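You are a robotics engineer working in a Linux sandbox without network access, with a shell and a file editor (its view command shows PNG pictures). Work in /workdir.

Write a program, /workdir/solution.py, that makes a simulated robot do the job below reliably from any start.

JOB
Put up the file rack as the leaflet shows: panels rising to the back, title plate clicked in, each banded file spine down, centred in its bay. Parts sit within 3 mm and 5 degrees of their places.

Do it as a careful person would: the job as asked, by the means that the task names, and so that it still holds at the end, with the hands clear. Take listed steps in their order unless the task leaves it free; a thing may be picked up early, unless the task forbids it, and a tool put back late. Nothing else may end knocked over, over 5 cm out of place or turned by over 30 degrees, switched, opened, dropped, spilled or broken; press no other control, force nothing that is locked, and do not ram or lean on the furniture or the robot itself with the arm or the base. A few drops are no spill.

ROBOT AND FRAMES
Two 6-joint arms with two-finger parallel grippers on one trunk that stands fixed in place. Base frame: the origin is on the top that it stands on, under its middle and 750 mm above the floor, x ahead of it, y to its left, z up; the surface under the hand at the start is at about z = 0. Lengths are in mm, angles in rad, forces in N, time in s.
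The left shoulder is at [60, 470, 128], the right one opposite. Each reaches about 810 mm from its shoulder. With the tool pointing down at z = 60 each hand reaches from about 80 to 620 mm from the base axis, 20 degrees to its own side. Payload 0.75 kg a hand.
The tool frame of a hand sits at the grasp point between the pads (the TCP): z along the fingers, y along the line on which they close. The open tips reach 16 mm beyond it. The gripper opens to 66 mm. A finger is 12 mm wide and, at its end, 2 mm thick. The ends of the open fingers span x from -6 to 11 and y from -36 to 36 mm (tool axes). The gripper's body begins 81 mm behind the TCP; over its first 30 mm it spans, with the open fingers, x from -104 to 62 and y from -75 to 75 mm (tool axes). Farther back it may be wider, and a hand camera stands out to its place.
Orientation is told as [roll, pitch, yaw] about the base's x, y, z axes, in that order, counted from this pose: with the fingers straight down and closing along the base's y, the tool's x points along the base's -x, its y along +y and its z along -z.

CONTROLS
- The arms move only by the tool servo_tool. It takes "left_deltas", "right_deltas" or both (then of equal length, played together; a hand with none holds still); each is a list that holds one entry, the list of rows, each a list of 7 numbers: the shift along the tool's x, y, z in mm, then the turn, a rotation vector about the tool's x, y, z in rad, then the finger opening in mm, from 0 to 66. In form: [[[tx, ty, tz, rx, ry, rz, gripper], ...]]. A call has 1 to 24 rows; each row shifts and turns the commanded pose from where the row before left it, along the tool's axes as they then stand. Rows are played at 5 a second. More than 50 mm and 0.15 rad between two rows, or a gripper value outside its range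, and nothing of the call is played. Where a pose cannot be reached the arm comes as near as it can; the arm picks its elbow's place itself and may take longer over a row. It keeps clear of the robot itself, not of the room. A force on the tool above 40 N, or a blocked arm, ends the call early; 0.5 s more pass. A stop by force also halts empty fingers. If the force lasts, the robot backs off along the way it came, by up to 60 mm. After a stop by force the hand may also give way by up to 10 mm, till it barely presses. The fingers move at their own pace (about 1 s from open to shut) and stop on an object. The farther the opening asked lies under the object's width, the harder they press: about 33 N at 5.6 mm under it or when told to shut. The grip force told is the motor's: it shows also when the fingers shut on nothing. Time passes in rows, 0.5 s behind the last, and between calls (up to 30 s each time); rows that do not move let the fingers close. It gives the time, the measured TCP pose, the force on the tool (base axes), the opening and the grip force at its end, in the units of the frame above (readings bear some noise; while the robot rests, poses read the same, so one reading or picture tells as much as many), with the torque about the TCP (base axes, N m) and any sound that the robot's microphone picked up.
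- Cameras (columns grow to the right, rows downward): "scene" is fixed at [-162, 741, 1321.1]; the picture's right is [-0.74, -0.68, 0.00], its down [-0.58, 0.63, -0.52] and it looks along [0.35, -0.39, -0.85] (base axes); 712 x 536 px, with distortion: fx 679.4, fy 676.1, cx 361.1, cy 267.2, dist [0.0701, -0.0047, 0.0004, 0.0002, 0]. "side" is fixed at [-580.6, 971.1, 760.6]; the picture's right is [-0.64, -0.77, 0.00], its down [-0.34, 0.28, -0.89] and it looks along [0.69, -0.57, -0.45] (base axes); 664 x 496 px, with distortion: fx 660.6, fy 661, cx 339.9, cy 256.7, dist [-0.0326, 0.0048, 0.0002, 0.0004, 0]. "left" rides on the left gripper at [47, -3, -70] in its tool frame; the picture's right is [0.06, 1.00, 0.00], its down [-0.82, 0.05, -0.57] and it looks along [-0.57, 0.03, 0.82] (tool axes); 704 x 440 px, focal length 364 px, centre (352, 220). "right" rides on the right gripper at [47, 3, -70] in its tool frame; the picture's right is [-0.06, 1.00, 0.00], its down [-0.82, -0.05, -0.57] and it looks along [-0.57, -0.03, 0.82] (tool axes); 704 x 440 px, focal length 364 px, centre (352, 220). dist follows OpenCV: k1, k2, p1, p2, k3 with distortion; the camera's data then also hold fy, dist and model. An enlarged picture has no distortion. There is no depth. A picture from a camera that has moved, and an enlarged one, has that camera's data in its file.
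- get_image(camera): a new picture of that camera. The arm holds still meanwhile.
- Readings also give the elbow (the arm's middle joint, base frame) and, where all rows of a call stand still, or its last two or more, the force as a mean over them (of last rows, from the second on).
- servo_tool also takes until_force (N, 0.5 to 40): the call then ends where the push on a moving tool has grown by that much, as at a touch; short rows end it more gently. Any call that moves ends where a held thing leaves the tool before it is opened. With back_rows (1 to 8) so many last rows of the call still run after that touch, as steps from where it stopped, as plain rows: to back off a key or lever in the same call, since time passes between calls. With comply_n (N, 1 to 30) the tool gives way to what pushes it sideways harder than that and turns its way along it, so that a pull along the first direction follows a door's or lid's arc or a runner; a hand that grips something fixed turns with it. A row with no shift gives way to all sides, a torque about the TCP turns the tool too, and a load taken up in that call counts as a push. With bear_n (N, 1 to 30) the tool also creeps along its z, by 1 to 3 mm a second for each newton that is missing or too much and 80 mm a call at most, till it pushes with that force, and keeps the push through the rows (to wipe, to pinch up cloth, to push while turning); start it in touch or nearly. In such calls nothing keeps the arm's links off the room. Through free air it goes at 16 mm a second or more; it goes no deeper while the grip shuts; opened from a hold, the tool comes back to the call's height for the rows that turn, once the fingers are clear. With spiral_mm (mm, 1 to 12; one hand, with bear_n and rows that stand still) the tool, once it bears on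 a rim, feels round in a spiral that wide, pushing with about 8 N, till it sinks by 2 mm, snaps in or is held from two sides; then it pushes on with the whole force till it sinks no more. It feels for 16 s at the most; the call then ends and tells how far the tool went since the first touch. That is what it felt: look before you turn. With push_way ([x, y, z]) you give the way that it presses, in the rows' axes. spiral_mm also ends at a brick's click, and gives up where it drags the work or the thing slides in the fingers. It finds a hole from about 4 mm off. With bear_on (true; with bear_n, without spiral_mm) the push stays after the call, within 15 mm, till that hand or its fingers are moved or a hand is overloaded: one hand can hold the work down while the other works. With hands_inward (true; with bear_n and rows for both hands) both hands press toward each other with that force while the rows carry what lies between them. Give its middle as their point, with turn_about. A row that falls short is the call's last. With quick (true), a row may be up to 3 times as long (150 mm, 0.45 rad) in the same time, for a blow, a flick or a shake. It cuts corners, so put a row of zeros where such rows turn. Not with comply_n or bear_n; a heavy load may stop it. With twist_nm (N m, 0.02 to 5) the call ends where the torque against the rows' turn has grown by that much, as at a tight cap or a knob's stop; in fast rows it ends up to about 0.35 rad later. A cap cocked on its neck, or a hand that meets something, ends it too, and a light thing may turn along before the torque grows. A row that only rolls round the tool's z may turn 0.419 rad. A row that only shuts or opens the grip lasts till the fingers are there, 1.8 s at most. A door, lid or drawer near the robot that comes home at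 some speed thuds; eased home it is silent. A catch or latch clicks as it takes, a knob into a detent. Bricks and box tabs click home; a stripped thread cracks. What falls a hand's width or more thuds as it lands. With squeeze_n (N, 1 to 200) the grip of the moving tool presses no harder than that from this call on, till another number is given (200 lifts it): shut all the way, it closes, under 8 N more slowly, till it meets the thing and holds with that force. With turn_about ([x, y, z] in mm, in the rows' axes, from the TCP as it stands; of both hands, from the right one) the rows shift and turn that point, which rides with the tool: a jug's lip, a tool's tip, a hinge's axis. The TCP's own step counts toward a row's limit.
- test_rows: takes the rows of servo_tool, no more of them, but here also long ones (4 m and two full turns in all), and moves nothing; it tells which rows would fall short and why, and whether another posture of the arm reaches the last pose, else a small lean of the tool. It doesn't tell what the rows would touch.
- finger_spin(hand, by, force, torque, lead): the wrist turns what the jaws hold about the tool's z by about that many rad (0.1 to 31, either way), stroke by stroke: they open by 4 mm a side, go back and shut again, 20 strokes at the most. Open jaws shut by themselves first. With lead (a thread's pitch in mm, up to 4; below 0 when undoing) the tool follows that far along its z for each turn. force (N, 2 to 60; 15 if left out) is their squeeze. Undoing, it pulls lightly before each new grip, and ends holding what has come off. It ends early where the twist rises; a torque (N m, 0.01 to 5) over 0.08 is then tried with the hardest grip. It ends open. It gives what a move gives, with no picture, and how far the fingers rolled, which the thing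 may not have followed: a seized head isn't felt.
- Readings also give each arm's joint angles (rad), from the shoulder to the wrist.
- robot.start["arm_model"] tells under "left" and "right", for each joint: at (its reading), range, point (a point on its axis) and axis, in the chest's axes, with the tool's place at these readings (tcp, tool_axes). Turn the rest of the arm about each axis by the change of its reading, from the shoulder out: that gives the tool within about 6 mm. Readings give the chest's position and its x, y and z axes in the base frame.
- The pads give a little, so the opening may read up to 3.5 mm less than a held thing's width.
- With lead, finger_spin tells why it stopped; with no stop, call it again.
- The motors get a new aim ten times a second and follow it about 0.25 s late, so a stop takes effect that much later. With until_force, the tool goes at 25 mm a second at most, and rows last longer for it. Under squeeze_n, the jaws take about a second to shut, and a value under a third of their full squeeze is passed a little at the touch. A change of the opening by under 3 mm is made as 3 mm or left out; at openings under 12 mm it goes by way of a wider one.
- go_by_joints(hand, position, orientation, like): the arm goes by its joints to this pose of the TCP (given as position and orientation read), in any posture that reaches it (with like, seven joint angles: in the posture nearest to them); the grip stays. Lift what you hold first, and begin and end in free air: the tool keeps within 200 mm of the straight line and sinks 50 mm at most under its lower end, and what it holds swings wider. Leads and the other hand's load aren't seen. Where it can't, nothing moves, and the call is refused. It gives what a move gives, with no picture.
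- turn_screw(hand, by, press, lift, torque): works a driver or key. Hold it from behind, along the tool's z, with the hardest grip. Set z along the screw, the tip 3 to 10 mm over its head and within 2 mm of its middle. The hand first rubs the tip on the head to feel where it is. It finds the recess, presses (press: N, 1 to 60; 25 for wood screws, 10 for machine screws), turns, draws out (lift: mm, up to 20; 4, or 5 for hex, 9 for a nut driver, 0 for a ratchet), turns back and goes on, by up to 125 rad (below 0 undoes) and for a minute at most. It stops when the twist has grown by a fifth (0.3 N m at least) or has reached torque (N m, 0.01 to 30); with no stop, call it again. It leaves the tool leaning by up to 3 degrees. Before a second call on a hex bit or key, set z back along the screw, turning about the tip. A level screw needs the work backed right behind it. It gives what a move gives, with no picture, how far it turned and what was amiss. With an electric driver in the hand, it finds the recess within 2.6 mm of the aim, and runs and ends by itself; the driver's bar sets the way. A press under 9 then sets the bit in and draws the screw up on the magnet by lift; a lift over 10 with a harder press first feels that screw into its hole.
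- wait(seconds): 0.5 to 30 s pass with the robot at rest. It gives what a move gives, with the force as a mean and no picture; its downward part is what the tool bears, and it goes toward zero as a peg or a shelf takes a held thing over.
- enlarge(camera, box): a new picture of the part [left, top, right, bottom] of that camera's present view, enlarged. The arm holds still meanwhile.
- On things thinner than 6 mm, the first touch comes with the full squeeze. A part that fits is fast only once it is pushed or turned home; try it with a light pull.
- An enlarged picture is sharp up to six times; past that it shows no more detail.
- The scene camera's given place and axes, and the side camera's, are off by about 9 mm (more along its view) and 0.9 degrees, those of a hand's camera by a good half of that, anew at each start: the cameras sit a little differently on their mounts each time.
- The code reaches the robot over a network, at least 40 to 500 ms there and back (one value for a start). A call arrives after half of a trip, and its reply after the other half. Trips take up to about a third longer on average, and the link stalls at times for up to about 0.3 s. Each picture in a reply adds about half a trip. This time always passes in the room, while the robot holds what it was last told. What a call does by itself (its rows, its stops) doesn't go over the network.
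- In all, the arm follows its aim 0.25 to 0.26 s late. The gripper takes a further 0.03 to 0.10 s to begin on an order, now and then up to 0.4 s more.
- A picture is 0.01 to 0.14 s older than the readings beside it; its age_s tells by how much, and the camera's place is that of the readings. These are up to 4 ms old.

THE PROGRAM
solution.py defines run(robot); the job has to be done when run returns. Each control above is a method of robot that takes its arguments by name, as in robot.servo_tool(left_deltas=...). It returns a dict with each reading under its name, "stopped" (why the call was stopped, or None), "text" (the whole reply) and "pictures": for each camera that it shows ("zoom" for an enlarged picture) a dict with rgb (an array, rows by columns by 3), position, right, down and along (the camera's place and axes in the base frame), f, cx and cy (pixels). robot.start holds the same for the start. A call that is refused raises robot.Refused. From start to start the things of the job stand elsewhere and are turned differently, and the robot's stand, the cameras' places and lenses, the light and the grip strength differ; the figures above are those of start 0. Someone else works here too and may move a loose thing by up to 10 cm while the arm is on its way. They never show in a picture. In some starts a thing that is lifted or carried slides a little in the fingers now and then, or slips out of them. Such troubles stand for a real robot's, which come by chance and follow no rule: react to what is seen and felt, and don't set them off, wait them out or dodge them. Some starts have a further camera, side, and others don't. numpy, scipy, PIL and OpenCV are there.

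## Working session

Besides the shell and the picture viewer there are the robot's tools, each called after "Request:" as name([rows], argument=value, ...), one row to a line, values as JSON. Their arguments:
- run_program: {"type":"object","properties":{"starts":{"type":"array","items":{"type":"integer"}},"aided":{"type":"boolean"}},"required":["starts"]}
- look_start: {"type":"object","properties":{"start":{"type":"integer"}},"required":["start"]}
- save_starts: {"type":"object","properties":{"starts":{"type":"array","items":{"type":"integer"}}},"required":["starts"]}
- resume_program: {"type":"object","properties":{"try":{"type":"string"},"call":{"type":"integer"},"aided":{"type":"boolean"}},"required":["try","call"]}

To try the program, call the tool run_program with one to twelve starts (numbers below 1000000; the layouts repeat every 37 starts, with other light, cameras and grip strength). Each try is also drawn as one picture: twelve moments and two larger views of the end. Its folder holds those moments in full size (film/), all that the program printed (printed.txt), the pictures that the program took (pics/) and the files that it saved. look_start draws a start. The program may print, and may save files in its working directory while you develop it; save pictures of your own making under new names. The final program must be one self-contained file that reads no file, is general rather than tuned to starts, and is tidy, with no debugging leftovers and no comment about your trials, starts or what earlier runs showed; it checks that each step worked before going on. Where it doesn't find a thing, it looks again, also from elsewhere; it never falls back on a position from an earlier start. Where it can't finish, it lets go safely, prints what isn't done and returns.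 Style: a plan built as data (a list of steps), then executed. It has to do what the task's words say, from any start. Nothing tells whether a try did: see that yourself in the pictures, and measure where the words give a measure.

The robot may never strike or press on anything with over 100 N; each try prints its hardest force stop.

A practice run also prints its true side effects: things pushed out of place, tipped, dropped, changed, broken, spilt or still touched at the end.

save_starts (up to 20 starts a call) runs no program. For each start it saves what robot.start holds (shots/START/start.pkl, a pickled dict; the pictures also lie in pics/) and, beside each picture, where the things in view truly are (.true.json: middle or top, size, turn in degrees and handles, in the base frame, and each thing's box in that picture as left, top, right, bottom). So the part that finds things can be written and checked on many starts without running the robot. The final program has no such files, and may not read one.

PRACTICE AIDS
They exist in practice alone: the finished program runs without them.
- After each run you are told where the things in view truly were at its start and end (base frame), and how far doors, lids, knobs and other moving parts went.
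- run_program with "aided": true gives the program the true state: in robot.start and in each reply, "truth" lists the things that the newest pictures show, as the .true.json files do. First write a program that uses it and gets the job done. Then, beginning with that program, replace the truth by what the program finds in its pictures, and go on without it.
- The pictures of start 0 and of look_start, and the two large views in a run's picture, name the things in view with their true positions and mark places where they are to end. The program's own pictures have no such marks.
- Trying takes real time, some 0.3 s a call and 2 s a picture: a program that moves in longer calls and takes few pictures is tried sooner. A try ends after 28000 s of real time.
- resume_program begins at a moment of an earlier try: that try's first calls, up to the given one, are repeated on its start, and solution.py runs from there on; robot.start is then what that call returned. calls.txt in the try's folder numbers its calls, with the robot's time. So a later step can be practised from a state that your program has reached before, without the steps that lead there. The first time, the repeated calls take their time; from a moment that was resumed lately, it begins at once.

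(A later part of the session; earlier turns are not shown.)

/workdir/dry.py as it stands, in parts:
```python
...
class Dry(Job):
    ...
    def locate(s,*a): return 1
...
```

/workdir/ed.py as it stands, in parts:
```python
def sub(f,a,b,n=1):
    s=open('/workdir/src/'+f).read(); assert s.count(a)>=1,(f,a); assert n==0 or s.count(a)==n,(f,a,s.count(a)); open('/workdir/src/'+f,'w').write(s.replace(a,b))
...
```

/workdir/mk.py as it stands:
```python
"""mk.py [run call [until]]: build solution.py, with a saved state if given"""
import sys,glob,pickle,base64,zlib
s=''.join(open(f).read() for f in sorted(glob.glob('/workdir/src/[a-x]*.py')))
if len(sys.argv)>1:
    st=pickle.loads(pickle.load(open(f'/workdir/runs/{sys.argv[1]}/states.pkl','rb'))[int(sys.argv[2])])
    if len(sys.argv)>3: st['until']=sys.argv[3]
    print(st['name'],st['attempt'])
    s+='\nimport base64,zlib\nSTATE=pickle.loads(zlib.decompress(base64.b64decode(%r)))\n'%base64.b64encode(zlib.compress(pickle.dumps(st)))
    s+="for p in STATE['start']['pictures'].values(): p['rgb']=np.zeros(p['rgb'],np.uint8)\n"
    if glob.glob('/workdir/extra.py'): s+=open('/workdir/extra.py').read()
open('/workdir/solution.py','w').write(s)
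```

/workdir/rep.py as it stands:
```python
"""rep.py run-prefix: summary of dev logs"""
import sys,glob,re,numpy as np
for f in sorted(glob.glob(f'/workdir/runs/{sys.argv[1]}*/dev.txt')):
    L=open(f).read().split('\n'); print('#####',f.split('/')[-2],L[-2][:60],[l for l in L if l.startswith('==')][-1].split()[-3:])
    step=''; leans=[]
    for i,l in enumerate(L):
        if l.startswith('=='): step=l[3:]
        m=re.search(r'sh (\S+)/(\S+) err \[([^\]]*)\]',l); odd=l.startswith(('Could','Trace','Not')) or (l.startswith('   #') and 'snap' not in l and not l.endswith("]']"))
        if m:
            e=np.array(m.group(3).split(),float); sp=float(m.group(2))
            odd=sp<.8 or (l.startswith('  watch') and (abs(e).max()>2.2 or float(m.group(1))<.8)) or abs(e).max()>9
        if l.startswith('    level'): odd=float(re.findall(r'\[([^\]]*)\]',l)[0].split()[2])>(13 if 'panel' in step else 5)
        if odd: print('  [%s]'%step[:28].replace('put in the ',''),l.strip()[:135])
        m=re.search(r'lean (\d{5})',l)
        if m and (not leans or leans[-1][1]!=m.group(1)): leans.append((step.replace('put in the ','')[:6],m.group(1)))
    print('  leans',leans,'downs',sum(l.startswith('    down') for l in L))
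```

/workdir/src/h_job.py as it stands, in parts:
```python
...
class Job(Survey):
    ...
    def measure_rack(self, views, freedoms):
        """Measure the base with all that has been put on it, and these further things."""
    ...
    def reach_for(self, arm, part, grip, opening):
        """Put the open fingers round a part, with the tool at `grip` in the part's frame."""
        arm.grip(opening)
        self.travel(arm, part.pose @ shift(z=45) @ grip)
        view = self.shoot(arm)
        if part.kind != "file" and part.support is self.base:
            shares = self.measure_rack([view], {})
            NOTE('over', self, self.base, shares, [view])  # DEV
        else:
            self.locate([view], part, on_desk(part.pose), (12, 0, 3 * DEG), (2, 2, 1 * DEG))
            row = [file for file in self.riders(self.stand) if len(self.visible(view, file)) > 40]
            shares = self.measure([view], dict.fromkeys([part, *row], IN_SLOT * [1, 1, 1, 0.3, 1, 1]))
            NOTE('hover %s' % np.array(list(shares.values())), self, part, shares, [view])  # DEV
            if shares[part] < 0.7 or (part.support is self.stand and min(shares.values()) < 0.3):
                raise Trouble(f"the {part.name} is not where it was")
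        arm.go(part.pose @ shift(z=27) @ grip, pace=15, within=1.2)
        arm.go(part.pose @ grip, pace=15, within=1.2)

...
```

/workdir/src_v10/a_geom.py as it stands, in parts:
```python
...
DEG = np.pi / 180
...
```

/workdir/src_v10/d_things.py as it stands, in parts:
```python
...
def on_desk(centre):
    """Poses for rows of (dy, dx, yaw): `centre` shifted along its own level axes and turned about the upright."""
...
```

View /workdir/m.png

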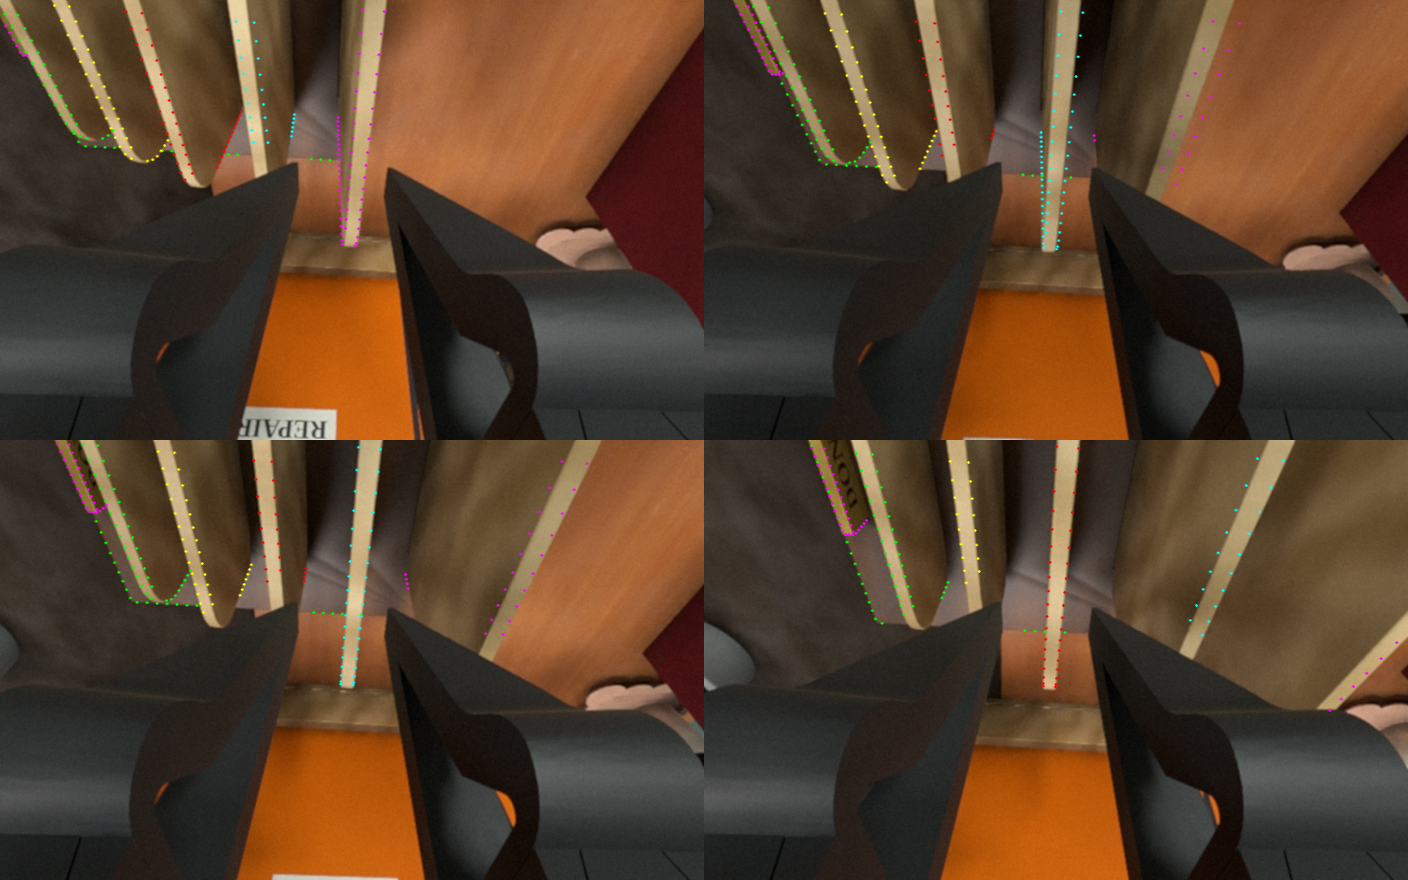

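```bash
cd /workdir && cp -r src src_v11 && python - <<'E'
from ed import *
sub('h_job.py',"""        if part.kind != "file" and part.support is self.base:
            shares = self.measure_rack([view], {})
""","""        if part.kind != "file" and part.support is self.base:
            self.locate([view], self.base, on_desk(self.base.pose), (4, 12, 1 * DEG), (2, 2, 1 * DEG))
            shares = self.measure_rack([view], {})
""")
E
python mk.py 047_start247 263 "fetch the yellow file"
```

```text
straighten the panels 0
```

Request:
resume_program(try="047_start247", call=263, aided=true)

```text
start 247: the program ran to its end; ended at 1018 s after 190 calls; force stops 0; side effects: none; picture: runs/051_start247/film.png
truly, at the start (base frame, mm): slotted rack base middle [314.0, 202.0, 14.0], turned -88.0 degrees; lowest rack panel middle [345.0, 486.0, 50.0], turned -90.0 degrees; low rack panel middle [345.0, 618.0, 60.0], turned -90.0 degrees; medium rack panel middle [345.0, 442.0, 70.0], turned -90.0 degrees; tall rack panel middle [345.0, 574.0, 80.0], turned -90.0 degrees; tallest rack panel middle [345.0, 536.0, 90.0], turned -90.0 degrees; blue banded file middle [381.0, -173.0, 126.0], turned -90.0 degrees; orange banded file middle [381.0, -65.0, 126.0], turned -90.0 degrees; purple banded file middle [381.0, -227.0, 126.0], turned -90.0 degrees; yellow banded file middle [381.0, -119.0, 126.0], turned -90.0 degrees; title plate middle [220.0, 530.0, 25.0], turned -90.0 degrees; dusting cloth middle [333.0, -418.0, 83.0], its own corners [[461.0, -401.0, 75.0], [450.0, -387.0, 80.0], [452.0, -384.0, 86.0], [452.0, -410.0, 91.0]], 27% lying open; black-spined folder cover middle [411.0, -442.0, 63.0], turned to -0.0 degrees (shut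 0.0, open 182.0); sky-blue folder cover middle [433.0, -441.0, 71.0], turned to -0.0 degrees (shut 0.0, open 182.0); video adapter box flap middle [319.0, -672.0, 118.0], turned to 0.0 degrees (shut 0.0, open 165.0); sky-blue folder middle [439.0, -428.0, 68.0], turned -98.0 degrees
truly, at the end (base frame, mm): slotted rack base middle [314.0, 202.0, 14.0], turned -88.0 degrees; lowest rack panel middle [255.0, 199.0, 53.0], turned -178.0 degrees; low rack panel middle [294.0, 201.0, 63.0], turned -178.0 degrees; medium rack panel middle [335.0, 202.0, 73.0], turned -178.0 degrees; tall rack panel middle [373.0, 204.0, 83.0], turned -178.0 degrees; tallest rack panel middle [414.0, 206.0, 93.0], turned -178.0 degrees; blue banded file middle [381.0, -173.0, 126.0], turned -90.0 degrees; orange banded file middle [381.0, -65.0, 126.0], turned -90.0 degrees; purple banded file middle [381.0, -227.0, 126.0], turned -90.0 degrees; yellow banded file middle [381.0, -119.0, 126.0], turned -90.0 degrees; title plate middle [211.0, 198.0, 33.0], turned -88.0 degrees; panel holder middle [315.0, 530.0, 10.0], turned -90.0 degrees; file rack leaflet middle [554.0, 480.0, 133.0], turned -90.0 degrees; folder stand middle [381.0, -146.0, 25.0], turned -90.0 degrees; document envelope middle [694.0, 167.0, 186.0], turned -88.0 degrees
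truly, parts that move: black-spined folder cover turns from 0 (shut) to 182 (open) degrees: -0 at the start, -0 to -0 on the way, -0 at the end; sky-blue folder cover turns from 0 (shut) to 182 (open) degrees: -0 at the start, -0 to -0 on the way, -0 at the end; video adapter box flap turns from 0 (shut) to 165 (open) degrees: 0 at the start, 0 to 0 on the way, 0 at the end; stationery drawer slides from 0 (shut) to 270 (open) mm: 0 at the start, 0 to 0 on the way, 0 at the end
The rack is put up.
```

```bash
cd /workdir && cut -c1-150 runs/051_start247/dev.txt; python mk.py
```

```text
== straighten the panels 0 263 600.0 1
  post base sh 0.95/0.95 err [-0.7  0.8]
    tap [ 1.43 -0.81  3.7 ] [-3.1  6.4 22.1]
  watch 170 mm sh 0.94/0.97 err [-0.2 -0.  -0.2] t3 lean 32000 fault [-0.46  3.91 -0.16] [-2.84  0.01  0.02]
  watch 150 mm sh 0.97/0.97 err [-0.5  0.  -0.3] t2 lean 32000 fault [ 0.37  2.55 -0.32] [-1.83  0.04  0.02]
  watch 130 mm sh 0.98/1.00 err [-0.5  0.5 -0.3] t0 lean 32000 fault [ 0.36  0.48 -0.26] [-0.17  0.1   0.02]
  over base sh 0.47/0.47 err [0.  1.3]
  watch 170 mm sh 0.93/0.98 err [-0.4 -0.1 -0.3] t1 lean 12000 fault [-0.3   1.68 -0.3 ] [-1.26  0.01 -0.17]
  watch 170 mm sh 0.97/0.96 err [ 0.1  0.4 -0.9] t0 lean 02000 fault [-0.7   0.2   0.07] [-0.26  0.08 -0.08]
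  over base sh 0.57/0.57 err [-0.2  0.9]
  watch 150 mm sh 0.95/0.97 err [ 0.  -0.2 -0.2] t1 lean 21000 fault [ 0.44  1.03 -0.2 ] [-0.8   0.06 -0.07]
  watch 150 mm sh 0.96/0.94 err [-0.3  0.5 -0.5] t0 lean 20000 fault [-0.95 -0.18 -0.52] [ 0.16 -0.15  0.08]
    tap [ 0.52 -0.55  3.63] [-1.5  5.6 17.1]
  watch 170 mm sh 0.97/0.93 err [ 0.   1.3 -0.2] t2 lean 22000 fault [-0.6   3.17 -0.23] [-2.28  0.02 -0.01]
  watch 150 mm sh 0.97/0.99 err [ 0.3  1.2 -0.2] t2 lean 22000 fault [-0.62 -1.57 -0.17] [ 1.45 -0.05  0.01]
  watch 130 mm sh 0.96/1.00 err [-0.5  0.4 -0.2] t0 lean 22000 fault [ 0.42  0.51 -0.2 ] [-0.15  0.13  0.03]
  over base sh 0.40/0.40 err [0.7 0.6]
  watch 170 mm sh 0.94/0.91 err [-0.6  0.2 -0.1] t1 lean 12000 fault [-0.47  1.47 -0.11] [-1.35 -0.12 -0.21]
  watch 170 mm sh 0.95/0.92 err [-0.6  0.7 -0.1] t1 lean 12000 fault [-0.83 -0.53 -0.1 ] [ 0.08 -0.23 -0.24]
    tap [ 0.61 -0.78  3.7 ] [-4.2  6.  19.4]
  watch 170 mm sh 0.97/0.94 err [-0.   0.6 -0.1] t1 lean 12000 fault [-0.44 -1.9  -0.06] [ 1.15 -0.06 -0.05]
  watch 150 mm sh 0.97/0.99 err [ 0.3  1.  -0.3] t2 lean 12000 fault [-0.54 -1.6  -0.3 ] [ 1.54  0.06 -0.01]
  watch 130 mm sh 0.96/1.00 err [-0.4  0.4 -0.2] t0 lean 12000 fault [ 0.42  0.55 -0.22] [-0.14  0.11  0.03]
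  over base sh 0.77/0.77 err [-0.2  0.3]
  watch 170 mm sh 0.94/0.95 err [-0.2  0.2 -0. ] t0 lean 02000 fault [-0.47 -0.12 -0.04] [-0.15 -0.07 -0.13]
    tap [ 1.39 -1.15  3.77] [-4.1  6.5 19.9]
  watch 170 mm sh 0.96/0.95 err [-0.1  0.2 -0.1] t0 lean 02000 fault [-0.47 -0.03 -0.15] [-0.35 -0.11 -0.09]
  watch 150 mm sh 0.97/0.99 err [-0.5  1.1 -0.1] t2 lean 02000 fault [-0.59 -1.46 -0.13] [1.56 0.1  0.06]
  watch 130 mm sh 0.96/1.00 err [-0.5  0.5 -0.2] t0 lean 02000 fault [ 0.45  0.52 -0.19] [-0.1   0.11  0.01]
The rack is put up.
```

Request:
run_program(starts=[253,254,255,256,257,258,259,260], aided=true)

```text
start 253: the program ran to its end; ended at 1661 s after 742 calls; force stops 0; side effects: none; picture: runs/052_start253/film.png
truly, at the start (base frame, mm): slotted rack base middle [320.0, 210.0, 14.0], turned -90.0 degrees; lowest rack panel middle [345.0, 486.0, 50.0], turned -90.0 degrees; low rack panel middle [345.0, 618.0, 60.0], turned -90.0 degrees; medium rack panel middle [345.0, 442.0, 70.0], turned -90.0 degrees; tall rack panel middle [345.0, 574.0, 80.0], turned -90.0 degrees; tallest rack panel middle [345.0, 536.0, 90.0], turned -90.0 degrees; blue banded file middle [390.0, -124.0, 126.0], turned -80.0 degrees; orange banded file middle [372.0, -18.0, 126.0], turned -80.0 degrees; purple banded file middle [399.0, -178.0, 126.0], turned -80.0 degrees; yellow banded file middle [381.0, -71.0, 126.0], turned -80.0 degrees; title plate middle [220.0, 530.0, 25.0], turned -90.0 degrees; dusting cloth middle [333.0, -418.0, 83.0], its own corners [[461.0, -401.0, 75.0], [450.0, -387.0, 80.0], [452.0, -384.0, 86.0], [452.0, -410.0, 91.0]], 27% lying open; black-spined folder cover middle [411.0, -442.0, 63.0], turned to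 -0.0 degrees (shut 0.0, open 182.0); sky-blue folder cover middle [433.0, -441.0, 71.0], turned to -0.0 degrees (shut 0.0, open 182.0); video adapter box flap middle [319.0, -672.0, 118.0], turned to 0.0 degrees (shut 0.0, open 165.0); panel holder middle [315.0, 530.0, 10.0], turned -90.0 degrees
truly, at the end (base frame, mm): slotted rack base middle [319.0, 218.0, 14.0], turned -90.0 degrees; lowest rack panel middle [259.0, 218.0, 53.0], turned -180.0 degrees; low rack panel middle [299.0, 218.0, 63.0], turned -180.0 degrees; medium rack panel middle [339.0, 218.0, 73.0], turned -180.0 degrees; tall rack panel middle [379.0, 218.0, 83.0], turned -180.0 degrees; tallest rack panel middle [419.0, 219.0, 93.0], turned -180.0 degrees; blue banded file middle [279.0, 218.0, 146.0], turned 0.0 degrees; orange banded file middle [319.0, 219.0, 146.0], turned 0.0 degrees; purple banded file middle [359.0, 218.0, 146.0], turned 0.0 degrees; yellow banded file middle [400.0, 217.0, 146.0], turned 0.0 degrees; title plate middle [215.0, 218.0, 33.0], turned -90.0 degrees; dusting cloth middle [333.0, -418.0, 83.0], its own corners [[461.0, -401.0, 75.0], [450.0, -387.0, 80.0], [452.0, -384.0, 86.0], [452.0, -410.0, 91.0]], 27% lying open; black-spined folder cover middle [411.0, -442.0, 63.0], turned to -0.0 degrees (shut 0.0, open 182.0); sky-blue folder cover middle [433.0, -441.0, 71.0], turned to -0.0 degrees (shut 0.0, open 182.0); sky-blue folder middle [439.0, -428.0, 68.0], turned -98.0 degrees; black-spined folder middle [416.0, -429.0, 54.0], turned -98.0 degrees
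truly, parts that move: black-spined folder cover turns from 0 (shut) to 182 (open) degrees: -0 at the start, -0 to -0 on the way, -0 at the end; sky-blue folder cover turns from 0 (shut) to 182 (open) degrees: -0 at the start, -0 to -0 on the way, -0 at the end; video adapter box flap turns from 0 (shut) to 165 (open) degrees: 0 at the start, 0 to 0 on the way, 0 at the end; stationery drawer slides from 0 (shut) to 270 (open) mm: 0 at the start, 0 to 0 on the way, 0 at the end
Could not fetch the purple file: the right arm was stopped: stopped in row 10 (right hand): the held thing left the tool; the comm
Could not put in the blue file: the blue file is not where it was.
The rack is put up.

start 254: the program ran to its end; ended at 1350 s after 630 calls; force stops 0; side effects: none; picture: runs/052_start254/film.png
truly, at the start (base frame, mm): slotted rack base middle [319.0, 223.0, 14.0], turned -89.0 degrees; lowest rack panel middle [345.0, 486.0, 50.0], turned -90.0 degrees; low rack panel middle [345.0, 618.0, 60.0], turned -90.0 degrees; medium rack panel middle [345.0, 442.0, 70.0], turned -90.0 degrees; tall rack panel middle [345.0, 574.0, 80.0], turned -90.0 degrees; tallest rack panel middle [345.0, 536.0, 90.0], turned -90.0 degrees; blue banded file middle [407.0, -154.0, 126.0], turned -84.0 degrees; orange banded file middle [395.0, -46.0, 126.0], turned -84.0 degrees; purple banded file middle [412.0, -208.0, 126.0], turned -84.0 degrees; yellow banded file middle [401.0, -100.0, 126.0], turned -84.0 degrees; title plate middle [220.0, 530.0, 25.0], turned -90.0 degrees; dusting cloth middle [333.0, -418.0, 83.0], its own corners [[461.0, -401.0, 75.0], [450.0, -387.0, 80.0], [452.0, -384.0, 86.0], [452.0, -410.0, 91.0]], 27% lying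 open; panel holder middle [315.0, 530.0, 10.0], turned -90.0 degrees; black-spined folder cover middle [411.0, -442.0, 63.0], turned to -0.0 degrees (shut 0.0, open 182.0); sky-blue folder cover middle [433.0, -441.0, 71.0], turned to -0.0 degrees (shut 0.0, open 182.0); video adapter box flap middle [319.0, -672.0, 118.0], turned to 0.0 degrees (shut 0.0, open 165.0)
truly, at the end (base frame, mm): slotted rack base middle [319.0, 223.0, 14.0], turned -89.0 degrees; lowest rack panel middle [259.0, 222.0, 53.0], turned -179.0 degrees; low rack panel middle [299.0, 222.0, 63.0], turned -179.0 degrees; medium rack panel middle [339.0, 223.0, 73.0], turned -179.0 degrees; tall rack panel middle [379.0, 225.0, 83.0], turned -179.0 degrees; tallest rack panel middle [419.0, 225.0, 93.0], turned -179.0 degrees; blue banded file middle [278.0, 223.0, 146.0], turned 1.0 degrees; orange banded file middle [319.0, 223.0, 146.0], turned 1.0 degrees; purple banded file middle [359.0, 223.0, 146.0], turned 1.0 degrees; yellow banded file middle [399.0, 223.0, 146.0], turned 1.0 degrees; title plate middle [215.0, 222.0, 33.0], turned -90.0 degrees; dusting cloth middle [333.0, -418.0, 83.0], its own corners [[461.0, -401.0, 75.0], [450.0, -387.0, 80.0], [452.0, -384.0, 86.0], [452.0, -410.0, 91.0]], 27% lying open; black-spined folder cover middle [411.0, -442.0, 63.0], turned to -0.0 degrees (shut 0.0, open 182.0); sky-blue folder cover middle [433.0, -441.0, 71.0], turned to -0.0 degrees (shut 0.0, open 182.0); black-spined folder middle [416.0, -429.0, 54.0], turned -98.0 degrees; sky-blue folder middle [439.0, -428.0, 68.0], turned -98.0 degrees
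truly, parts that move: black-spined folder cover turns from 0 (shut) to 182 (open) degrees: -0 at the start, -0 to -0 on the way, -0 at the end; sky-blue folder cover turns from 0 (shut) to 182 (open) degrees: -0 at the start, -0 to -0 on the way, -0 at the end; video adapter box flap turns from 0 (shut) to 165 (open) degrees: 0 at the start, 0 to 0 on the way, 0 at the end; stationery drawer slides from 0 (shut) to 270 (open) mm: 0 at the start, 0 to 0 on the way, 0 at the end
The rack is put up.

start 255: the program ran to its end; ended at 1358 s after 616 calls; force stops 0; side effects: none; picture: runs/052_start255/film.png
truly, at the start (base frame, mm): slotted rack base middle [320.0, 110.0, 14.0], turned -90.0 degrees; lowest rack panel middle [345.0, 386.0, 50.0], turned -90.0 degrees; low rack panel middle [345.0, 518.0, 60.0], turned -90.0 degrees; medium rack panel middle [345.0, 342.0, 70.0], turned -90.0 degrees; tall rack panel middle [345.0, 474.0, 80.0], turned -90.0 degrees; tallest rack panel middle [345.0, 436.0, 90.0], turned -90.0 degrees; blue banded file middle [390.0, -254.0, 126.0], turned -94.0 degrees; orange banded file middle [397.0, -146.0, 126.0], turned -94.0 degrees; purple banded file middle [387.0, -307.0, 126.0], turned -94.0 degrees; yellow banded file middle [394.0, -200.0, 126.0], turned -94.0 degrees; title plate middle [220.0, 430.0, 25.0], turned -90.0 degrees; dusting cloth middle [333.0, -518.0, 83.0], its own corners [[461.0, -501.0, 75.0], [450.0, -487.0, 80.0], [452.0, -484.0, 86.0], [452.0, -510.0, 91.0]], 27% lying open; black-spined folder cover middle [411.0, -542.0, 63.0], turned to -0.0 degrees (shut 0.0, open 182.0); sky-blue folder cover middle [433.0, -541.0, 71.0], turned to -0.0 degrees (shut 0.0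, open 182.0); sky-blue folder middle [439.0, -528.0, 68.0], turned -98.0 degrees; black-spined folder middle [416.0, -529.0, 54.0], turned -98.0 degrees
truly, at the end (base frame, mm): slotted rack base middle [320.0, 110.0, 14.0], turned -90.0 degrees; lowest rack panel middle [260.0, 109.0, 53.0], turned -180.0 degrees; low rack panel middle [300.0, 109.0, 63.0], turned -180.0 degrees; medium rack panel middle [340.0, 109.0, 73.0], turned -180.0 degrees; tall rack panel middle [380.0, 109.0, 83.0], turned -180.0 degrees; tallest rack panel middle [420.0, 110.0, 93.0], turned -180.0 degrees; blue banded file middle [281.0, 110.0, 146.0], turned 0.0 degrees; orange banded file middle [319.0, 110.0, 146.0], turned 0.0 degrees; purple banded file middle [360.0, 110.0, 146.0], turned 0.0 degrees; yellow banded file middle [399.0, 110.0, 146.0], turned 0.0 degrees; title plate middle [216.0, 110.0, 33.0], turned -90.0 degrees; dusting cloth middle [333.0, -518.0, 83.0], its own corners [[461.0, -501.0, 75.0], [450.0, -487.0, 80.0], [452.0, -484.0, 86.0], [452.0, -510.0, 91.0]], 27% lying open; panel holder middle [315.0, 430.0, 10.0], turned -90.0 degrees; black-spined folder cover middle [411.0, -542.0, 63.0], turned to -0.0 degrees (shut 0.0, open 182.0); black-spined folder middle [416.0, -529.0, 54.0], turned -98.0 degrees; sky-blue folder cover middle [433.0, -541.0, 71.0], turned to -0.0 degrees (shut 0.0, open 182.0)
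truly, parts that move: black-spined folder cover turns from 0 (shut) to 182 (open) degrees: -0 at the start, -0 to -0 on the way, -0 at the end; sky-blue folder cover turns from 0 (shut) to 182 (open) degrees: -0 at the start, -0 to -0 on the way, -0 at the end; stationery drawer slides from 0 (shut) to 270 (open) mm: 0 at the start, 0 to 0 on the way, 0 at the end
The rack is put up.

start 256: the program ran to its end; ended at 1385 s after 591 calls; force stops 0; side effects: none; picture: runs/052_start256/film.png
truly, at the start (base frame, mm): slotted rack base middle [318.0, 202.0, 14.0], turned -93.0 degrees; lowest rack panel middle [345.0, 486.0, 50.0], turned -90.0 degrees; low rack panel middle [345.0, 618.0, 60.0], turned -90.0 degrees; medium rack panel middle [345.0, 442.0, 70.0], turned -90.0 degrees; tall rack panel middle [345.0, 574.0, 80.0], turned -90.0 degrees; tallest rack panel middle [345.0, 536.0, 90.0], turned -90.0 degrees; blue banded file middle [381.0, -172.0, 126.0], turned -89.0 degrees; orange banded file middle [379.0, -64.0, 126.0], turned -89.0 degrees; purple banded file middle [382.0, -226.0, 126.0], turned -89.0 degrees; yellow banded file middle [380.0, -118.0, 126.0], turned -89.0 degrees; title plate middle [220.0, 530.0, 25.0], turned -90.0 degrees; file rack leaflet middle [554.0, 480.0, 133.0], turned -90.0 degrees; dusting cloth middle [333.0, -418.0, 83.0], its own corners [[461.0, -401.0, 75.0], [450.0, -387.0, 80.0], [452.0, -384.0, 86.0], [452.0, -410.0, 91.0]], 27% lying open; black-spined folder cover middle [411.0, -442.0, 63.0], turned to -0.0 degrees (shut 0.0, open 182.0); sky-blue folder cover middle [433.0, -441.0, 71.0], turned to -0.0 degrees (shut 0.0, open 182.0); panel holder middle [315.0, 530.0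, 10.0], turned -90.0 degrees
truly, at the end (base frame, mm): slotted rack base middle [318.0, 202.0, 14.0], turned -93.0 degrees; lowest rack panel middle [258.0, 204.0, 53.0], turned 177.0 degrees; low rack panel middle [298.0, 202.0, 63.0], turned 177.0 degrees; medium rack panel middle [338.0, 200.0, 73.0], turned 177.0 degrees; tall rack panel middle [378.0, 199.0, 83.0], turned 177.0 degrees; tallest rack panel middle [418.0, 197.0, 93.0], turned 177.0 degrees; blue banded file middle [278.0, 204.0, 146.0], turned -3.0 degrees; orange banded file middle [319.0, 201.0, 146.0], turned -3.0 degrees; purple banded file middle [358.0, 199.0, 146.0], turned -3.0 degrees; yellow banded file middle [397.0, 197.0, 146.0], turned -3.0 degrees; title plate middle [214.0, 207.0, 33.0], turned -93.0 degrees; dusting cloth middle [333.0, -418.0, 83.0], its own corners [[461.0, -401.0, 75.0], [450.0, -387.0, 80.0], [452.0, -384.0, 86.0], [452.0, -410.0, 91.0]], 27% lying open; black-spined folder cover middle [411.0, -442.0, 63.0], turned to -0.0 degrees (shut 0.0, open 182.0); sky-blue folder cover middle [433.0, -441.0, 71.0], turned to -0.0 degrees (shut 0.0, open 182.0); sky-blue folder middle [439.0, -428.0, 68.0], turned -98.0 degrees; black-spined folder middle [416.0, -429.0, 54.0], turned -98.0 degrees
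truly, parts that move: black-spined folder cover turns from 0 (shut) to 182 (open) degrees: -0 at the start, -0 to -0 on the way, -0 at the end; sky-blue folder cover turns from 0 (shut) to 182 (open) degrees: -0 at the start, -0 to -0 on the way, -0 at the end; stationery drawer slides from 0 (shut) to 270 (open) mm: 0 at the start, 0 to 0 on the way, 0 at the end
The rack is put up.

start 257: the program ran to its end; ended at 1246 s after 574 calls; force stops 0; side effects: none; picture: runs/052_start257/film.png
truly, at the start (base frame, mm): slotted rack base middle [315.0, 209.0, 14.0], turned -93.0 degrees; lowest rack panel middle [345.0, 486.0, 50.0], turned -90.0 degrees; low rack panel middle [345.0, 618.0, 60.0], turned -90.0 degrees; medium rack panel middle [345.0, 442.0, 70.0], turned -90.0 degrees; tall rack panel middle [345.0, 574.0, 80.0], turned -90.0 degrees; tallest rack panel middle [345.0, 536.0, 90.0], turned -90.0 degrees; blue banded file middle [349.0, -165.0, 126.0], turned -86.0 degrees; orange banded file middle [341.0, -57.0, 126.0], turned -86.0 degrees; purple banded file middle [353.0, -219.0, 126.0], turned -86.0 degrees; yellow banded file middle [345.0, -111.0, 126.0], turned -86.0 degrees; title plate middle [220.0, 530.0, 25.0], turned -90.0 degrees; dusting cloth middle [333.0, -418.0, 83.0], its own corners [[461.0, -401.0, 75.0], [450.0, -387.0, 80.0], [452.0, -384.0, 86.0], [452.0, -410.0, 91.0]], 27% lying open; black-spined folder cover middle [411.0, -442.0, 63.0], turned to -0.0 degrees (shut 0.0, open 182.0); video adapter box flap middle [319.0, -672.0, 118.0], turned to 0.0 degrees (shut 0.0, open 165.0); sky-blue folder cover middle [433.0, -441.0, 71.0], turned to -0.0 degrees (shut 0.0, open 182.0);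 sky-blue folder middle [439.0, -428.0, 68.0], turned -98.0 degrees
truly, at the end (base frame, mm): slotted rack base middle [315.0, 208.0, 14.0], turned -93.0 degrees; lowest rack panel middle [255.0, 211.0, 53.0], turned 177.0 degrees; low rack panel middle [295.0, 209.0, 63.0], turned 177.0 degrees; medium rack panel middle [335.0, 208.0, 73.0], turned 177.0 degrees; tall rack panel middle [375.0, 206.0, 83.0], turned 177.0 degrees; tallest rack panel middle [414.0, 203.0, 93.0], turned 177.0 degrees; blue banded file middle [275.0, 211.0, 146.0], turned -3.0 degrees; orange banded file middle [315.0, 208.0, 146.0], turned -3.0 degrees; purple banded file middle [355.0, 207.0, 146.0], turned -3.0 degrees; yellow banded file middle [395.0, 205.0, 146.0], turned -3.0 degrees; title plate middle [211.0, 213.0, 33.0], turned -93.0 degrees; dusting cloth middle [333.0, -418.0, 83.0], its own corners [[461.0, -401.0, 75.0], [450.0, -387.0, 80.0], [452.0, -384.0, 86.0], [452.0, -410.0, 91.0]], 27% lying open; black-spined folder cover middle [411.0, -442.0, 63.0], turned to -0.0 degrees (shut 0.0, open 182.0); sky-blue folder cover middle [433.0, -441.0, 71.0], turned to -0.0 degrees (shut 0.0, open 182.0); black-spined folder middle [416.0, -429.0, 54.0], turned -98.0 degrees; sky-blue folder middle [439.0, -428.0, 68.0], turned -98.0 degrees
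truly, parts that move: black-spined folder cover turns from 0 (shut) to 182 (open) degrees: -0 at the start, -0 to -0 on the way, -0 at the end; video adapter box flap turns from 0 (shut) to 165 (open) degrees: 0 at the start, 0 to 0 on the way, 0 at the end; sky-blue folder cover turns from 0 (shut) to 182 (open) degrees: -0 at the start, -0 to -0 on the way, -0 at the end; stationery drawer slides from 0 (shut) to 270 (open) mm: 0 at the start, 0 to 0 on the way, 0 at the end
The rack is put up.

start 258: the program ran to its end; ended at 1197 s after 564 calls; force stops 0; side effects: none; picture: runs/052_start258/film.png
truly, at the start (base frame, mm): slotted rack base middle [311.0, 16.0, 14.0], turned -91.0 degrees; lowest rack panel middle [345.0, 286.0, 50.0], turned -90.0 degrees; low rack panel middle [345.0, 418.0, 60.0], turned -90.0 degrees; medium rack panel middle [345.0, 242.0, 70.0], turned -90.0 degrees; tall rack panel middle [345.0, 374.0, 80.0], turned -90.0 degrees; tallest rack panel middle [345.0, 336.0, 90.0], turned -90.0 degrees; blue banded file middle [425.0, -319.0, 126.0], turned -82.0 degrees; orange banded file middle [410.0, -212.0, 126.0], turned -82.0 degrees; purple banded file middle [433.0, -372.0, 126.0], turned -82.0 degrees; yellow banded file middle [418.0, -265.0, 126.0], turned -82.0 degrees; title plate middle [220.0, 330.0, 25.0], turned -90.0 degrees; panel holder middle [315.0, 330.0, 10.0], turned -90.0 degrees; file rack leaflet middle [550.0, 265.0, 133.0], turned -89.0 degrees; folder stand middle [422.0, -292.0, 25.0], turned -82.0 degrees; index card middle [360.0, 570.0, 1.0], turned -87.0 degrees; document envelope middle [694.0, -34.0, 186.0], turned -88.0 degrees
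truly, at the end (base frame, mm): slotted rack base middle [311.0, 16.0, 14.0], turned -91.0 degrees; lowest rack panel middle [251.0, 16.0, 53.0], turned 179.0 degrees; low rack panel middle [291.0, 16.0, 63.0], turned 179.0 degrees; medium rack panel middle [333.0, 15.0, 73.0], turned 179.0 degrees; tall rack panel middle [371.0, 14.0, 83.0], turned 179.0 degrees; tallest rack panel middle [411.0, 14.0, 93.0], turned 179.0 degrees; blue banded file middle [271.0, 16.0, 146.0], turned -1.0 degrees; orange banded file middle [310.0, 15.0, 146.0], turned -1.0 degrees; purple banded file middle [350.0, 15.0, 146.0], turned -1.0 degrees; yellow banded file middle [390.0, 14.0, 146.0], turned -1.0 degrees; title plate middle [207.0, 17.0, 33.0], turned -91.0 degrees; dusting cloth middle [333.0, -618.0, 83.0], its own corners [[461.0, -602.0, 75.0], [450.0, -587.0, 80.0], [452.0, -584.0, 86.0], [451.0, -610.0, 91.0]], 27% lying open; panel holder middle [314.0, 330.0, 10.0], turned -90.0 degrees; folder stand middle [422.0, -292.0, 25.0], turned -82.0 degrees; black-spined folder middle [416.0, -629.0, 54.0], turned -98.0 degrees; sky-blue folder middle [439.0, -629.0, 68.0], turned -98.0 degrees
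truly, parts that move: black-spined folder cover turns from 0 (shut) to 182 (open) degrees: -0 at the start, -0 to -0 on the way, -0 at the end; sky-blue folder cover turns from 0 (shut) to 182 (open) degrees: -0 at the start, -0 to -0 on the way, -0 at the end
The rack is put up.

start 259: the program ran to its end; ended at 1694 s after 772 calls; force stops 0; side effects: none; picture: runs/052_start259/film.png
truly, at the start (base frame, mm): slotted rack base middle [317.0, 178.0, 14.0], turned -89.0 degrees; lowest rack panel middle [345.0, 486.0, 50.0], turned -90.0 degrees; low rack panel middle [345.0, 618.0, 60.0], turned -90.0 degrees; medium rack panel middle [345.0, 442.0, 70.0], turned -90.0 degrees; tall rack panel middle [345.0, 574.0, 80.0], turned -90.0 degrees; tallest rack panel middle [345.0, 536.0, 90.0], turned -90.0 degrees; blue banded file middle [373.0, -121.0, 126.0], turned -80.0 degrees; orange banded file middle [354.0, -15.0, 126.0], turned -80.0 degrees; purple banded file middle [383.0, -174.0, 126.0], turned -80.0 degrees; yellow banded file middle [363.0, -68.0, 126.0], turned -80.0 degrees; title plate middle [220.0, 530.0, 25.0], turned -90.0 degrees; dusting cloth middle [333.0, -418.0, 83.0], its own corners [[461.0, -401.0, 75.0], [450.0, -387.0, 80.0], [452.0, -384.0, 86.0], [452.0, -410.0, 91.0]], 27% lying open; panel holder middle [315.0, 530.0, 10.0], turned -90.0 degrees; black-spined folder cover middle [411.0, -442.0, 63.0], turned to -0.0 degrees (shut 0.0, open 182.0); sky-blue folder cover middle [433.0, -441.0, 71.0], turned to -0.0 degrees (shut 0.0, open 182.0); video adapter box flap middle [319.0, -672.0, 118.0], turned to 0.0 degrees (shut 0.0, open 165.0)
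truly, at the end (base frame, mm): slotted rack base middle [317.0, 220.0, 14.0], turned -91.0 degrees; lowest rack panel middle [257.0, 221.0, 53.0], turned 179.0 degrees; low rack panel middle [297.0, 221.0, 63.0], turned 179.0 degrees; medium rack panel middle [337.0, 220.0, 73.0], turned 179.0 degrees; tall rack panel middle [377.0, 219.0, 83.0], turned 179.0 degrees; tallest rack panel middle [417.0, 219.0, 93.0], turned 179.0 degrees; blue banded file middle [277.0, 221.0, 146.0], turned -1.0 degrees; orange banded file middle [318.0, 221.0, 146.0], turned -1.0 degrees; purple banded file middle [357.0, 220.0, 146.0], turned -1.0 degrees; yellow banded file middle [398.0, 219.0, 146.0], turned -1.0 degrees; title plate middle [213.0, 222.0, 33.0], turned -91.0 degrees; dusting cloth middle [333.0, -418.0, 83.0], its own corners [[461.0, -401.0, 75.0], [450.0, -387.0, 80.0], [452.0, -384.0, 86.0], [452.0, -410.0, 91.0]], 27% lying open; black-spined folder cover middle [411.0, -442.0, 63.0], turned to -0.0 degrees (shut 0.0, open 182.0); sky-blue folder cover middle [433.0, -441.0, 71.0], turned to -0.0 degrees (shut 0.0, open 182.0); sky-blue folder middle [439.0, -428.0, 68.0], turned -98.0 degrees; black-spined folder middle [416.0, -429.0, 54.0], turned -98.0 degrees
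truly, parts that move: black-spined folder cover turns from 0 (shut) to 182 (open) degrees: -0 at the start, -0 to -0 on the way, -0 at the end; sky-blue folder cover turns from 0 (shut) to 182 (open) degrees: -0 at the start, -0 to -0 on the way, -0 at the end; video adapter box flap turns from 0 (shut) to 165 (open) degrees: 0 at the start, 0 to 0 on the way, 0 at the end; stationery drawer slides from 0 (shut) to 270 (open) mm: 0 at the start, 0 to 0 on the way, 0 at the end
The rack is put up.

start 260: the program ran to its end; ended at 491 s after 254 calls; force stops 0; side effects: none; picture: runs/052_start260/film.png
truly, at the start (base frame, mm): slotted rack base middle [320.0, 110.0, 14.0], turned -90.0 degrees; lowest rack panel middle [345.0, 386.0, 50.0], turned -90.0 degrees; low rack panel middle [345.0, 518.0, 60.0], turned -90.0 degrees; medium rack panel middle [345.0, 342.0, 70.0], turned -90.0 degrees; tall rack panel middle [345.0, 474.0, 80.0], turned -90.0 degrees; tallest rack panel middle [345.0, 436.0, 90.0], turned -90.0 degrees; blue banded file middle [351.0, -200.0, 126.0], turned -101.0 degrees; orange banded file middle [371.0, -94.0, 126.0], turned -101.0 degrees; purple banded file middle [341.0, -253.0, 126.0], turned -101.0 degrees; yellow banded file middle [361.0, -147.0, 126.0], turned -101.0 degrees; title plate middle [220.0, 430.0, 25.0], turned -90.0 degrees; dusting cloth middle [333.0, -518.0, 83.0], its own corners [[461.0, -501.0, 75.0], [450.0, -487.0, 80.0], [452.0, -484.0, 86.0], [452.0, -510.0, 91.0]], 27% lying open; black-spined folder cover middle [411.0, -542.0, 63.0], turned to -0.0 degrees (shut 0.0, open 182.0); sky-blue folder cover middle [433.0, -541.0, 71.0], turned to -0.0 degrees (shut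 0.0, open 182.0); sky-blue folder middle [439.0, -528.0, 68.0], turned -98.0 degrees; black-spined folder middle [416.0, -529.0, 54.0], turned -98.0 degrees
truly, at the end (base frame, mm): slotted rack base middle [318.0, 151.0, 14.0], turned -91.0 degrees; lowest rack panel middle [345.0, 386.0, 50.0], turned -90.0 degrees; low rack panel middle [336.0, 585.0, 16.0], turned 90.0 degrees; medium rack panel middle [338.0, 151.0, 73.0], turned 179.0 degrees; tall rack panel middle [377.0, 150.0, 83.0], turned 179.0 degrees; tallest rack panel middle [420.0, 150.0, 93.0], turned 179.0 degrees; blue banded file middle [351.0, -200.0, 126.0], turned -101.0 degrees; orange banded file middle [371.0, -94.0, 126.0], turned -101.0 degrees; purple banded file middle [341.0, -253.0, 126.0], turned -101.0 degrees; yellow banded file middle [361.0, -147.0, 126.0], turned -101.0 degrees; title plate middle [220.0, 430.0, 25.0], turned -90.0 degrees; dusting cloth middle [333.0, -518.0, 83.0], its own corners [[461.0, -501.0, 75.0], [450.0, -487.0, 80.0], [452.0, -484.0, 86.0], [452.0, -510.0, 91.0]], 27% lying open; panel holder middle [315.0, 430.0, 10.0], turned -90.0 degrees; black-spined folder cover middle [411.0, -542.0, 63.0], turned to -0.0 degrees (shut 0.0, open 182.0); black-spined folder middle [416.0, -529.0, 54.0], turned -98.0 degrees; sky-blue folder cover middle [433.0, -541.0, 71.0], turned to -0.0 degrees (shut 0.0, open 182.0)
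truly, parts that move: black-spined folder cover turns from 0 (shut) to 182 (open) degrees: -0 at the start, -0 to -0 on the way, -0 at the end; sky-blue folder cover turns from 0 (shut) to 182 (open) degrees: -0 at the start, -0 to -0 on the way, -0 at the end; stationery drawer slides from 0 (shut) to 270 (open) mm: 0 at the start, 0 to 0 on the way, 0 at the end
Could not put in the 110 mm panel: the left arm was stopped: stopped in row 7 (left hand): the held thing left the tool; the comma
Could not put in the 110 mm panel: the 110 mm panel is not to be found.
Could not put in the 110 mm panel: the 110 mm panel is not to be found.
Could not put in the 110 mm panel: the 110 mm panel is not to be found.
Not done: put in the 110 mm panel; put in the 90 mm panel; put in the title plate; click the title plate in; straighten the panels
```

```bash
cd /workdir && python rep.py 052 | cut -c1-190; grep -n -A40 "== put in the 110 mm panel 0" runs/052_start260/dev.txt | cut -c1-220
```

```text
##### 052_start253 The rack is put up. ['738', '1645.2', '283']
  [title plate 0 262] watch title  sh 0.99/0.99 err [ 0.6  2.3 -0.7] t4 fault [-0.15  1.93 42.3 ] [ 0.23 -3.55  0.63]
  [title plate 0 262] watch title  sh 1.00/0.99 err [ 0.1  2.7 -0.2] t0 lean 33000 fault [-0.71  0.41 -0.18] [-0.46  0.18 -0.12]
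  [straighten the panels 0 286 ] over base sh 0.70/0.70 err [-4.1 -2.4]
  [straighten the panels 0 286 ] watch 170 mm sh 0.98/0.93 err [ 1.1  2.9 -3.2] t0 lean 03000 fault [-2.11  2.06 -1.19] [-0.81 -0.46  0.25]
  [straighten the panels 0 286 ] over base sh 0.63/0.63 err [-2.5 -0.6]
  [fetch the purple file 0 492 ] #506 ['heard: thud', 'stopped in row 10 (right hand): the held thing left the tool; the commanded pose is now the measured one']
  [fetch the purple file 0 492 ] Could not fetch the purple file: the right arm was stopped: stopped in row 10 (right hand): the held thing left the tool; the commanded
  [fetch the blue file 0 647 14] hover [0.72] blue f sh 0.00/0.72 err [-5.  -4.9  0.8] t0
  [blue file 0 672 1] hover [0.69] blue f sh 0.00/0.69 err [ 1.4 -4.4 -0.6] t0
  [blue file 0 672 1] Could not put in the blue file: the blue file is not where it was.
  leans [('90 mm ', '33000'), ('straig', '03000'), ('straig', '13000'), ('straig', '00000')] downs 9
##### 052_start254 The rack is put up. ['627', '1334.8', '243']
  [straighten the panels 0 248 ] over base sh 0.33/0.33 err [2.8 4.7]
  [straighten the panels 0 248 ] watch 170 mm sh 0.94/0.95 err [ 1.6  3.  -0.9] t0 lean 03000 fault [-2.42  1.69 -0.93] [-0.46  0.08  0.18]
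  [straighten the panels 0 248 ] over base sh 0.57/0.57 err [3.3 4.5]
  leans [('90 mm ', '23000'), ('straig', '03000'), ('straig', '01000'), ('straig', '00000'), ('straig', '02000'), ('purple', '00000')] downs 6
##### 052_start255 The rack is put up. ['613', '1343.0', '224']
  [fetch the purple file 0 366 ] hover [0.71 0.89] purple sh 0.00/0.71 err [ 0.6 -2.3 -1.2] t0
  [fetch the blue file 0 524 11] hover [0.77] blue f sh 0.00/0.77 err [ 1.8 -1.9  0.1] t0
  leans [('90 mm ', '00000')] downs 9
##### 052_start256 The rack is put up. ['587', '1367.5', '247']
  [150 mm panel 0 86] watch 150 mm sh 0.96/0.98 err [-0.2 -2.4  1.8] t0 lean 00 fault [ 1.11 -0.07  1.83] [0.01 0.08 0.07]
  leans [('90 mm ', '00000')] downs 7
##### 052_start257 The rack is put up. ['570', '1229.2', '233']
  [170 mm panel 0 48] watch 170 mm sh 0.98/0.91 err [1.3 2.5 0.6] t0 lean 0 fault [0.51 0.32 0.58] [ 0.04 -0.02 -0.04]
  [150 mm panel 0 81] watch 150 mm sh 0.94/0.94 err [ 0.2 -0.4  2.3] t4 fault [-3.48  0.11 53.26] [ 0.06 -3.85  0.12]
  [title plate 0 218] hover [0.78] title  sh 0.00/0.78 err [-0.1 -0.9 -1.1] t0
  [fetch the orange file 0 421 ] hover [0.77 0.68] orange sh 0.00/0.77 err [ 1.5 -1.6  2.6] t0
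  [blue file 0 528 1] post base sh 0.59/0.59 err [-6.2  3.4]
  leans [('90 mm ', '00000')] downs 8
##### 052_start258 The rack is put up. ['561', '1183.2', '236']
  [title plate 0 213] hover [0.77] title  sh 0.00/0.77 err [1.8 0.6 0.3] t0
  [purple file 0 358] post base sh 0.68/0.68 err [-6.2 -0.5]
  [orange file 0 430] post base sh 0.52/0.52 err [-6.  -0.2]
  [blue file 0 519 1] post base sh 0.61/0.61 err [-7.   0.8]
  leans [('90 mm ', '00200')] downs 8
##### 052_start259 The rack is put up. ['769', '1680.1', '313']
  [title plate 0 236] watch title  sh 0.97/1.00 err [0.2 2.6 0.3] t4 fault [ 0.27  1.51 34.33] [ 0.09 -3.44 -0.45]
  [title plate 0 236] watch title  sh 0.98/1.00 err [ 1.1  3.  -0.2] t4 fault [ 3.05  0.43 29.76] [-0.42 -3.98  0.39]
  [title plate 0 236] watch title  sh 0.98/0.99 err [ 0.2  2.6 -0. ] t0 lean 10000 fault [-0.62  0.41 -0.03] [-0.41  0.11 -0.16]
  [straighten the panels 0 267 ] over base sh 0.73/0.73 err [ 4.8 -4.7]
  [straighten the panels 0 267 ] over base sh 0.70/0.70 err [ 4.5 -4.5]
  [fetch the purple file 0 554 ] hover [0.71 0.82] purple sh 0.00/0.71 err [-4.5 -3.2 -1. ] t0
  [fetch the blue file 0 694 15] hover [0.89] blue f sh 0.00/0.89 err [-11.   -4.8  -1.9] t0
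  leans [('90 mm ', '10000'), ('straig', '00000'), ('straig', '20000'), ('straig', '00000'), ('straig', '10000'), ('straig', '30000'), ('straig', '20000'), ('straig', '00000')] downs 7
##### 052_start260 Not done: put in the 110 mm panel; put in the 90 mm panel; p ['230', '444.0', '66']
  [110 mm panel 0 17] #181 ['stopped in row 7 (left hand): the held thing left the tool; the commanded pose is now the measured one']
  [110 mm panel 0 17] Could not put in the 110 mm panel: the left arm was stopped: stopped in row 7 (left hand): the held thing left the tool; the commanded 
  [110 mm panel 1 18] found 110 mm sh 0.00/0.47 err [ 35.2 -75.1  31.6] t98
  [110 mm panel 1 18] watch 110 mm sh 0.93/0.67 err [ -35.5 -413.2   43.5] t98 fault [-20.77   2.43  -3.49] [-6.8  14.92 -0.01]
  [110 mm panel 1 18] found 110 mm sh 0.00/0.37 err [ 37.5 -74.4  34.8] t98
  [110 mm panel 1 18] Could not put in the 110 mm panel: the 110 mm panel is not to be found.
  [110 mm panel 2 20] found 110 mm sh 0.00/0.44 err [ 18.4 -73.2  43.5] t98
  [110 mm panel 2 20] watch 110 mm sh 0.94/0.72 err [ -34.9 -442.1   41.2] t98 fault [ 8.14  3.09 -5.79] [-7.18  0.44 -0.21]
  [110 mm panel 2 20] found 110 mm sh 0.00/0.42 err [ 18.  -73.7  47.9] t98
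  [110 mm panel 2 20] Could not put in the 110 mm panel: the 110 mm panel is not to be found.
  [110 mm panel 3 23] found 110 mm sh 0.00/0.49 err [ 21.1 -72.5  54.7] t98
  [110 mm panel 3 23] watch 110 mm sh 0.94/0.71 err [ -33.7 -428.3   55.6] t98 fault [-5.71  4.26  8.61] [-6.51 14.19 -0.05]
  [110 mm panel 3 23] found 110 mm sh 0.00/0.49 err [ 19.4 -72.6  57. ] t98
  [110 mm panel 3 23] Could not put in the 110 mm panel: the 110 mm panel is not to be found.
  [110 mm panel 3 23] Not done: put in the 110 mm panel; put in the 90 mm panel; put in the title plate; click the title plate in; straighten the panels; fet
  leans [] downs 0
50:== put in the 110 mm panel 0 171 340.4 52
51-  hover [1.] 110 mm sh 0.00/1.00 err [ 0.5 -0.1 -0. ] t0
52-   #181 ['stopped in row 7 (left hand): the held thing left the tool; the commanded pose is now the measured one']
53-Could not put in the 110 mm panel: the left arm was stopped: stopped in row 7 (left hand): the held thing left the tool; the commanded pose is now the measured one.
54-== put in the 110 mm panel 1 185 366.5 53
55-  found 110 mm sh 0.00/0.47 err [ 35.2 -75.1  31.6] t98
56-  post base sh 1.00/1.00 err [-4.9 -1.6]
57-  watch 110 mm sh 0.93/0.67 err [ -35.5 -413.2   43.5] t98 fault [-20.77   2.43  -3.49] [-6.8  14.92 -0.01]
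58-  found 110 mm sh 0.00/0.37 err [ 37.5 -74.4  34.8] t98
59-Could not put in the 110 mm panel: the 110 mm panel is not to be found.
60-== put in the 110 mm panel 2 208 406.4 60
61-  found 110 mm sh 0.00/0.44 err [ 18.4 -73.2  43.5] t98
62-  post base sh 0.99/0.99 err [-4.7 -1.1]
63-  watch 110 mm sh 0.94/0.72 err [ -34.9 -442.1   41.2] t98 fault [ 8.14  3.09 -5.79] [-7.18  0.44 -0.21]
64-  found 110 mm sh 0.00/0.42 err [ 18.  -73.7  47.9] t98
65-Could not put in the 110 mm panel: the 110 mm panel is not to be found.
66-== put in the 110 mm panel 3 230 444.0 66
67-  found 110 mm sh 0.00/0.49 err [ 21.1 -72.5  54.7] t98
68-  post base sh 0.98/0.98 err [-4.5 -1.4]
69-  watch 110 mm sh 0.94/0.71 err [ -33.7 -428.3   55.6] t98 fault [-5.71  4.26  8.61] [-6.51 14.19 -0.05]
70-  found 110 mm sh 0.00/0.49 err [ 19.4 -72.6  57. ] t98
71-Could not put in the 110 mm panel: the 110 mm panel is not to be found.
72-Not done: put in the 110 mm panel; put in the 90 mm panel; put in the title plate; click the title plate in; straighten the panels; fetch the yellow file; put in the yellow file; fetch the purple file; put in the purp
```

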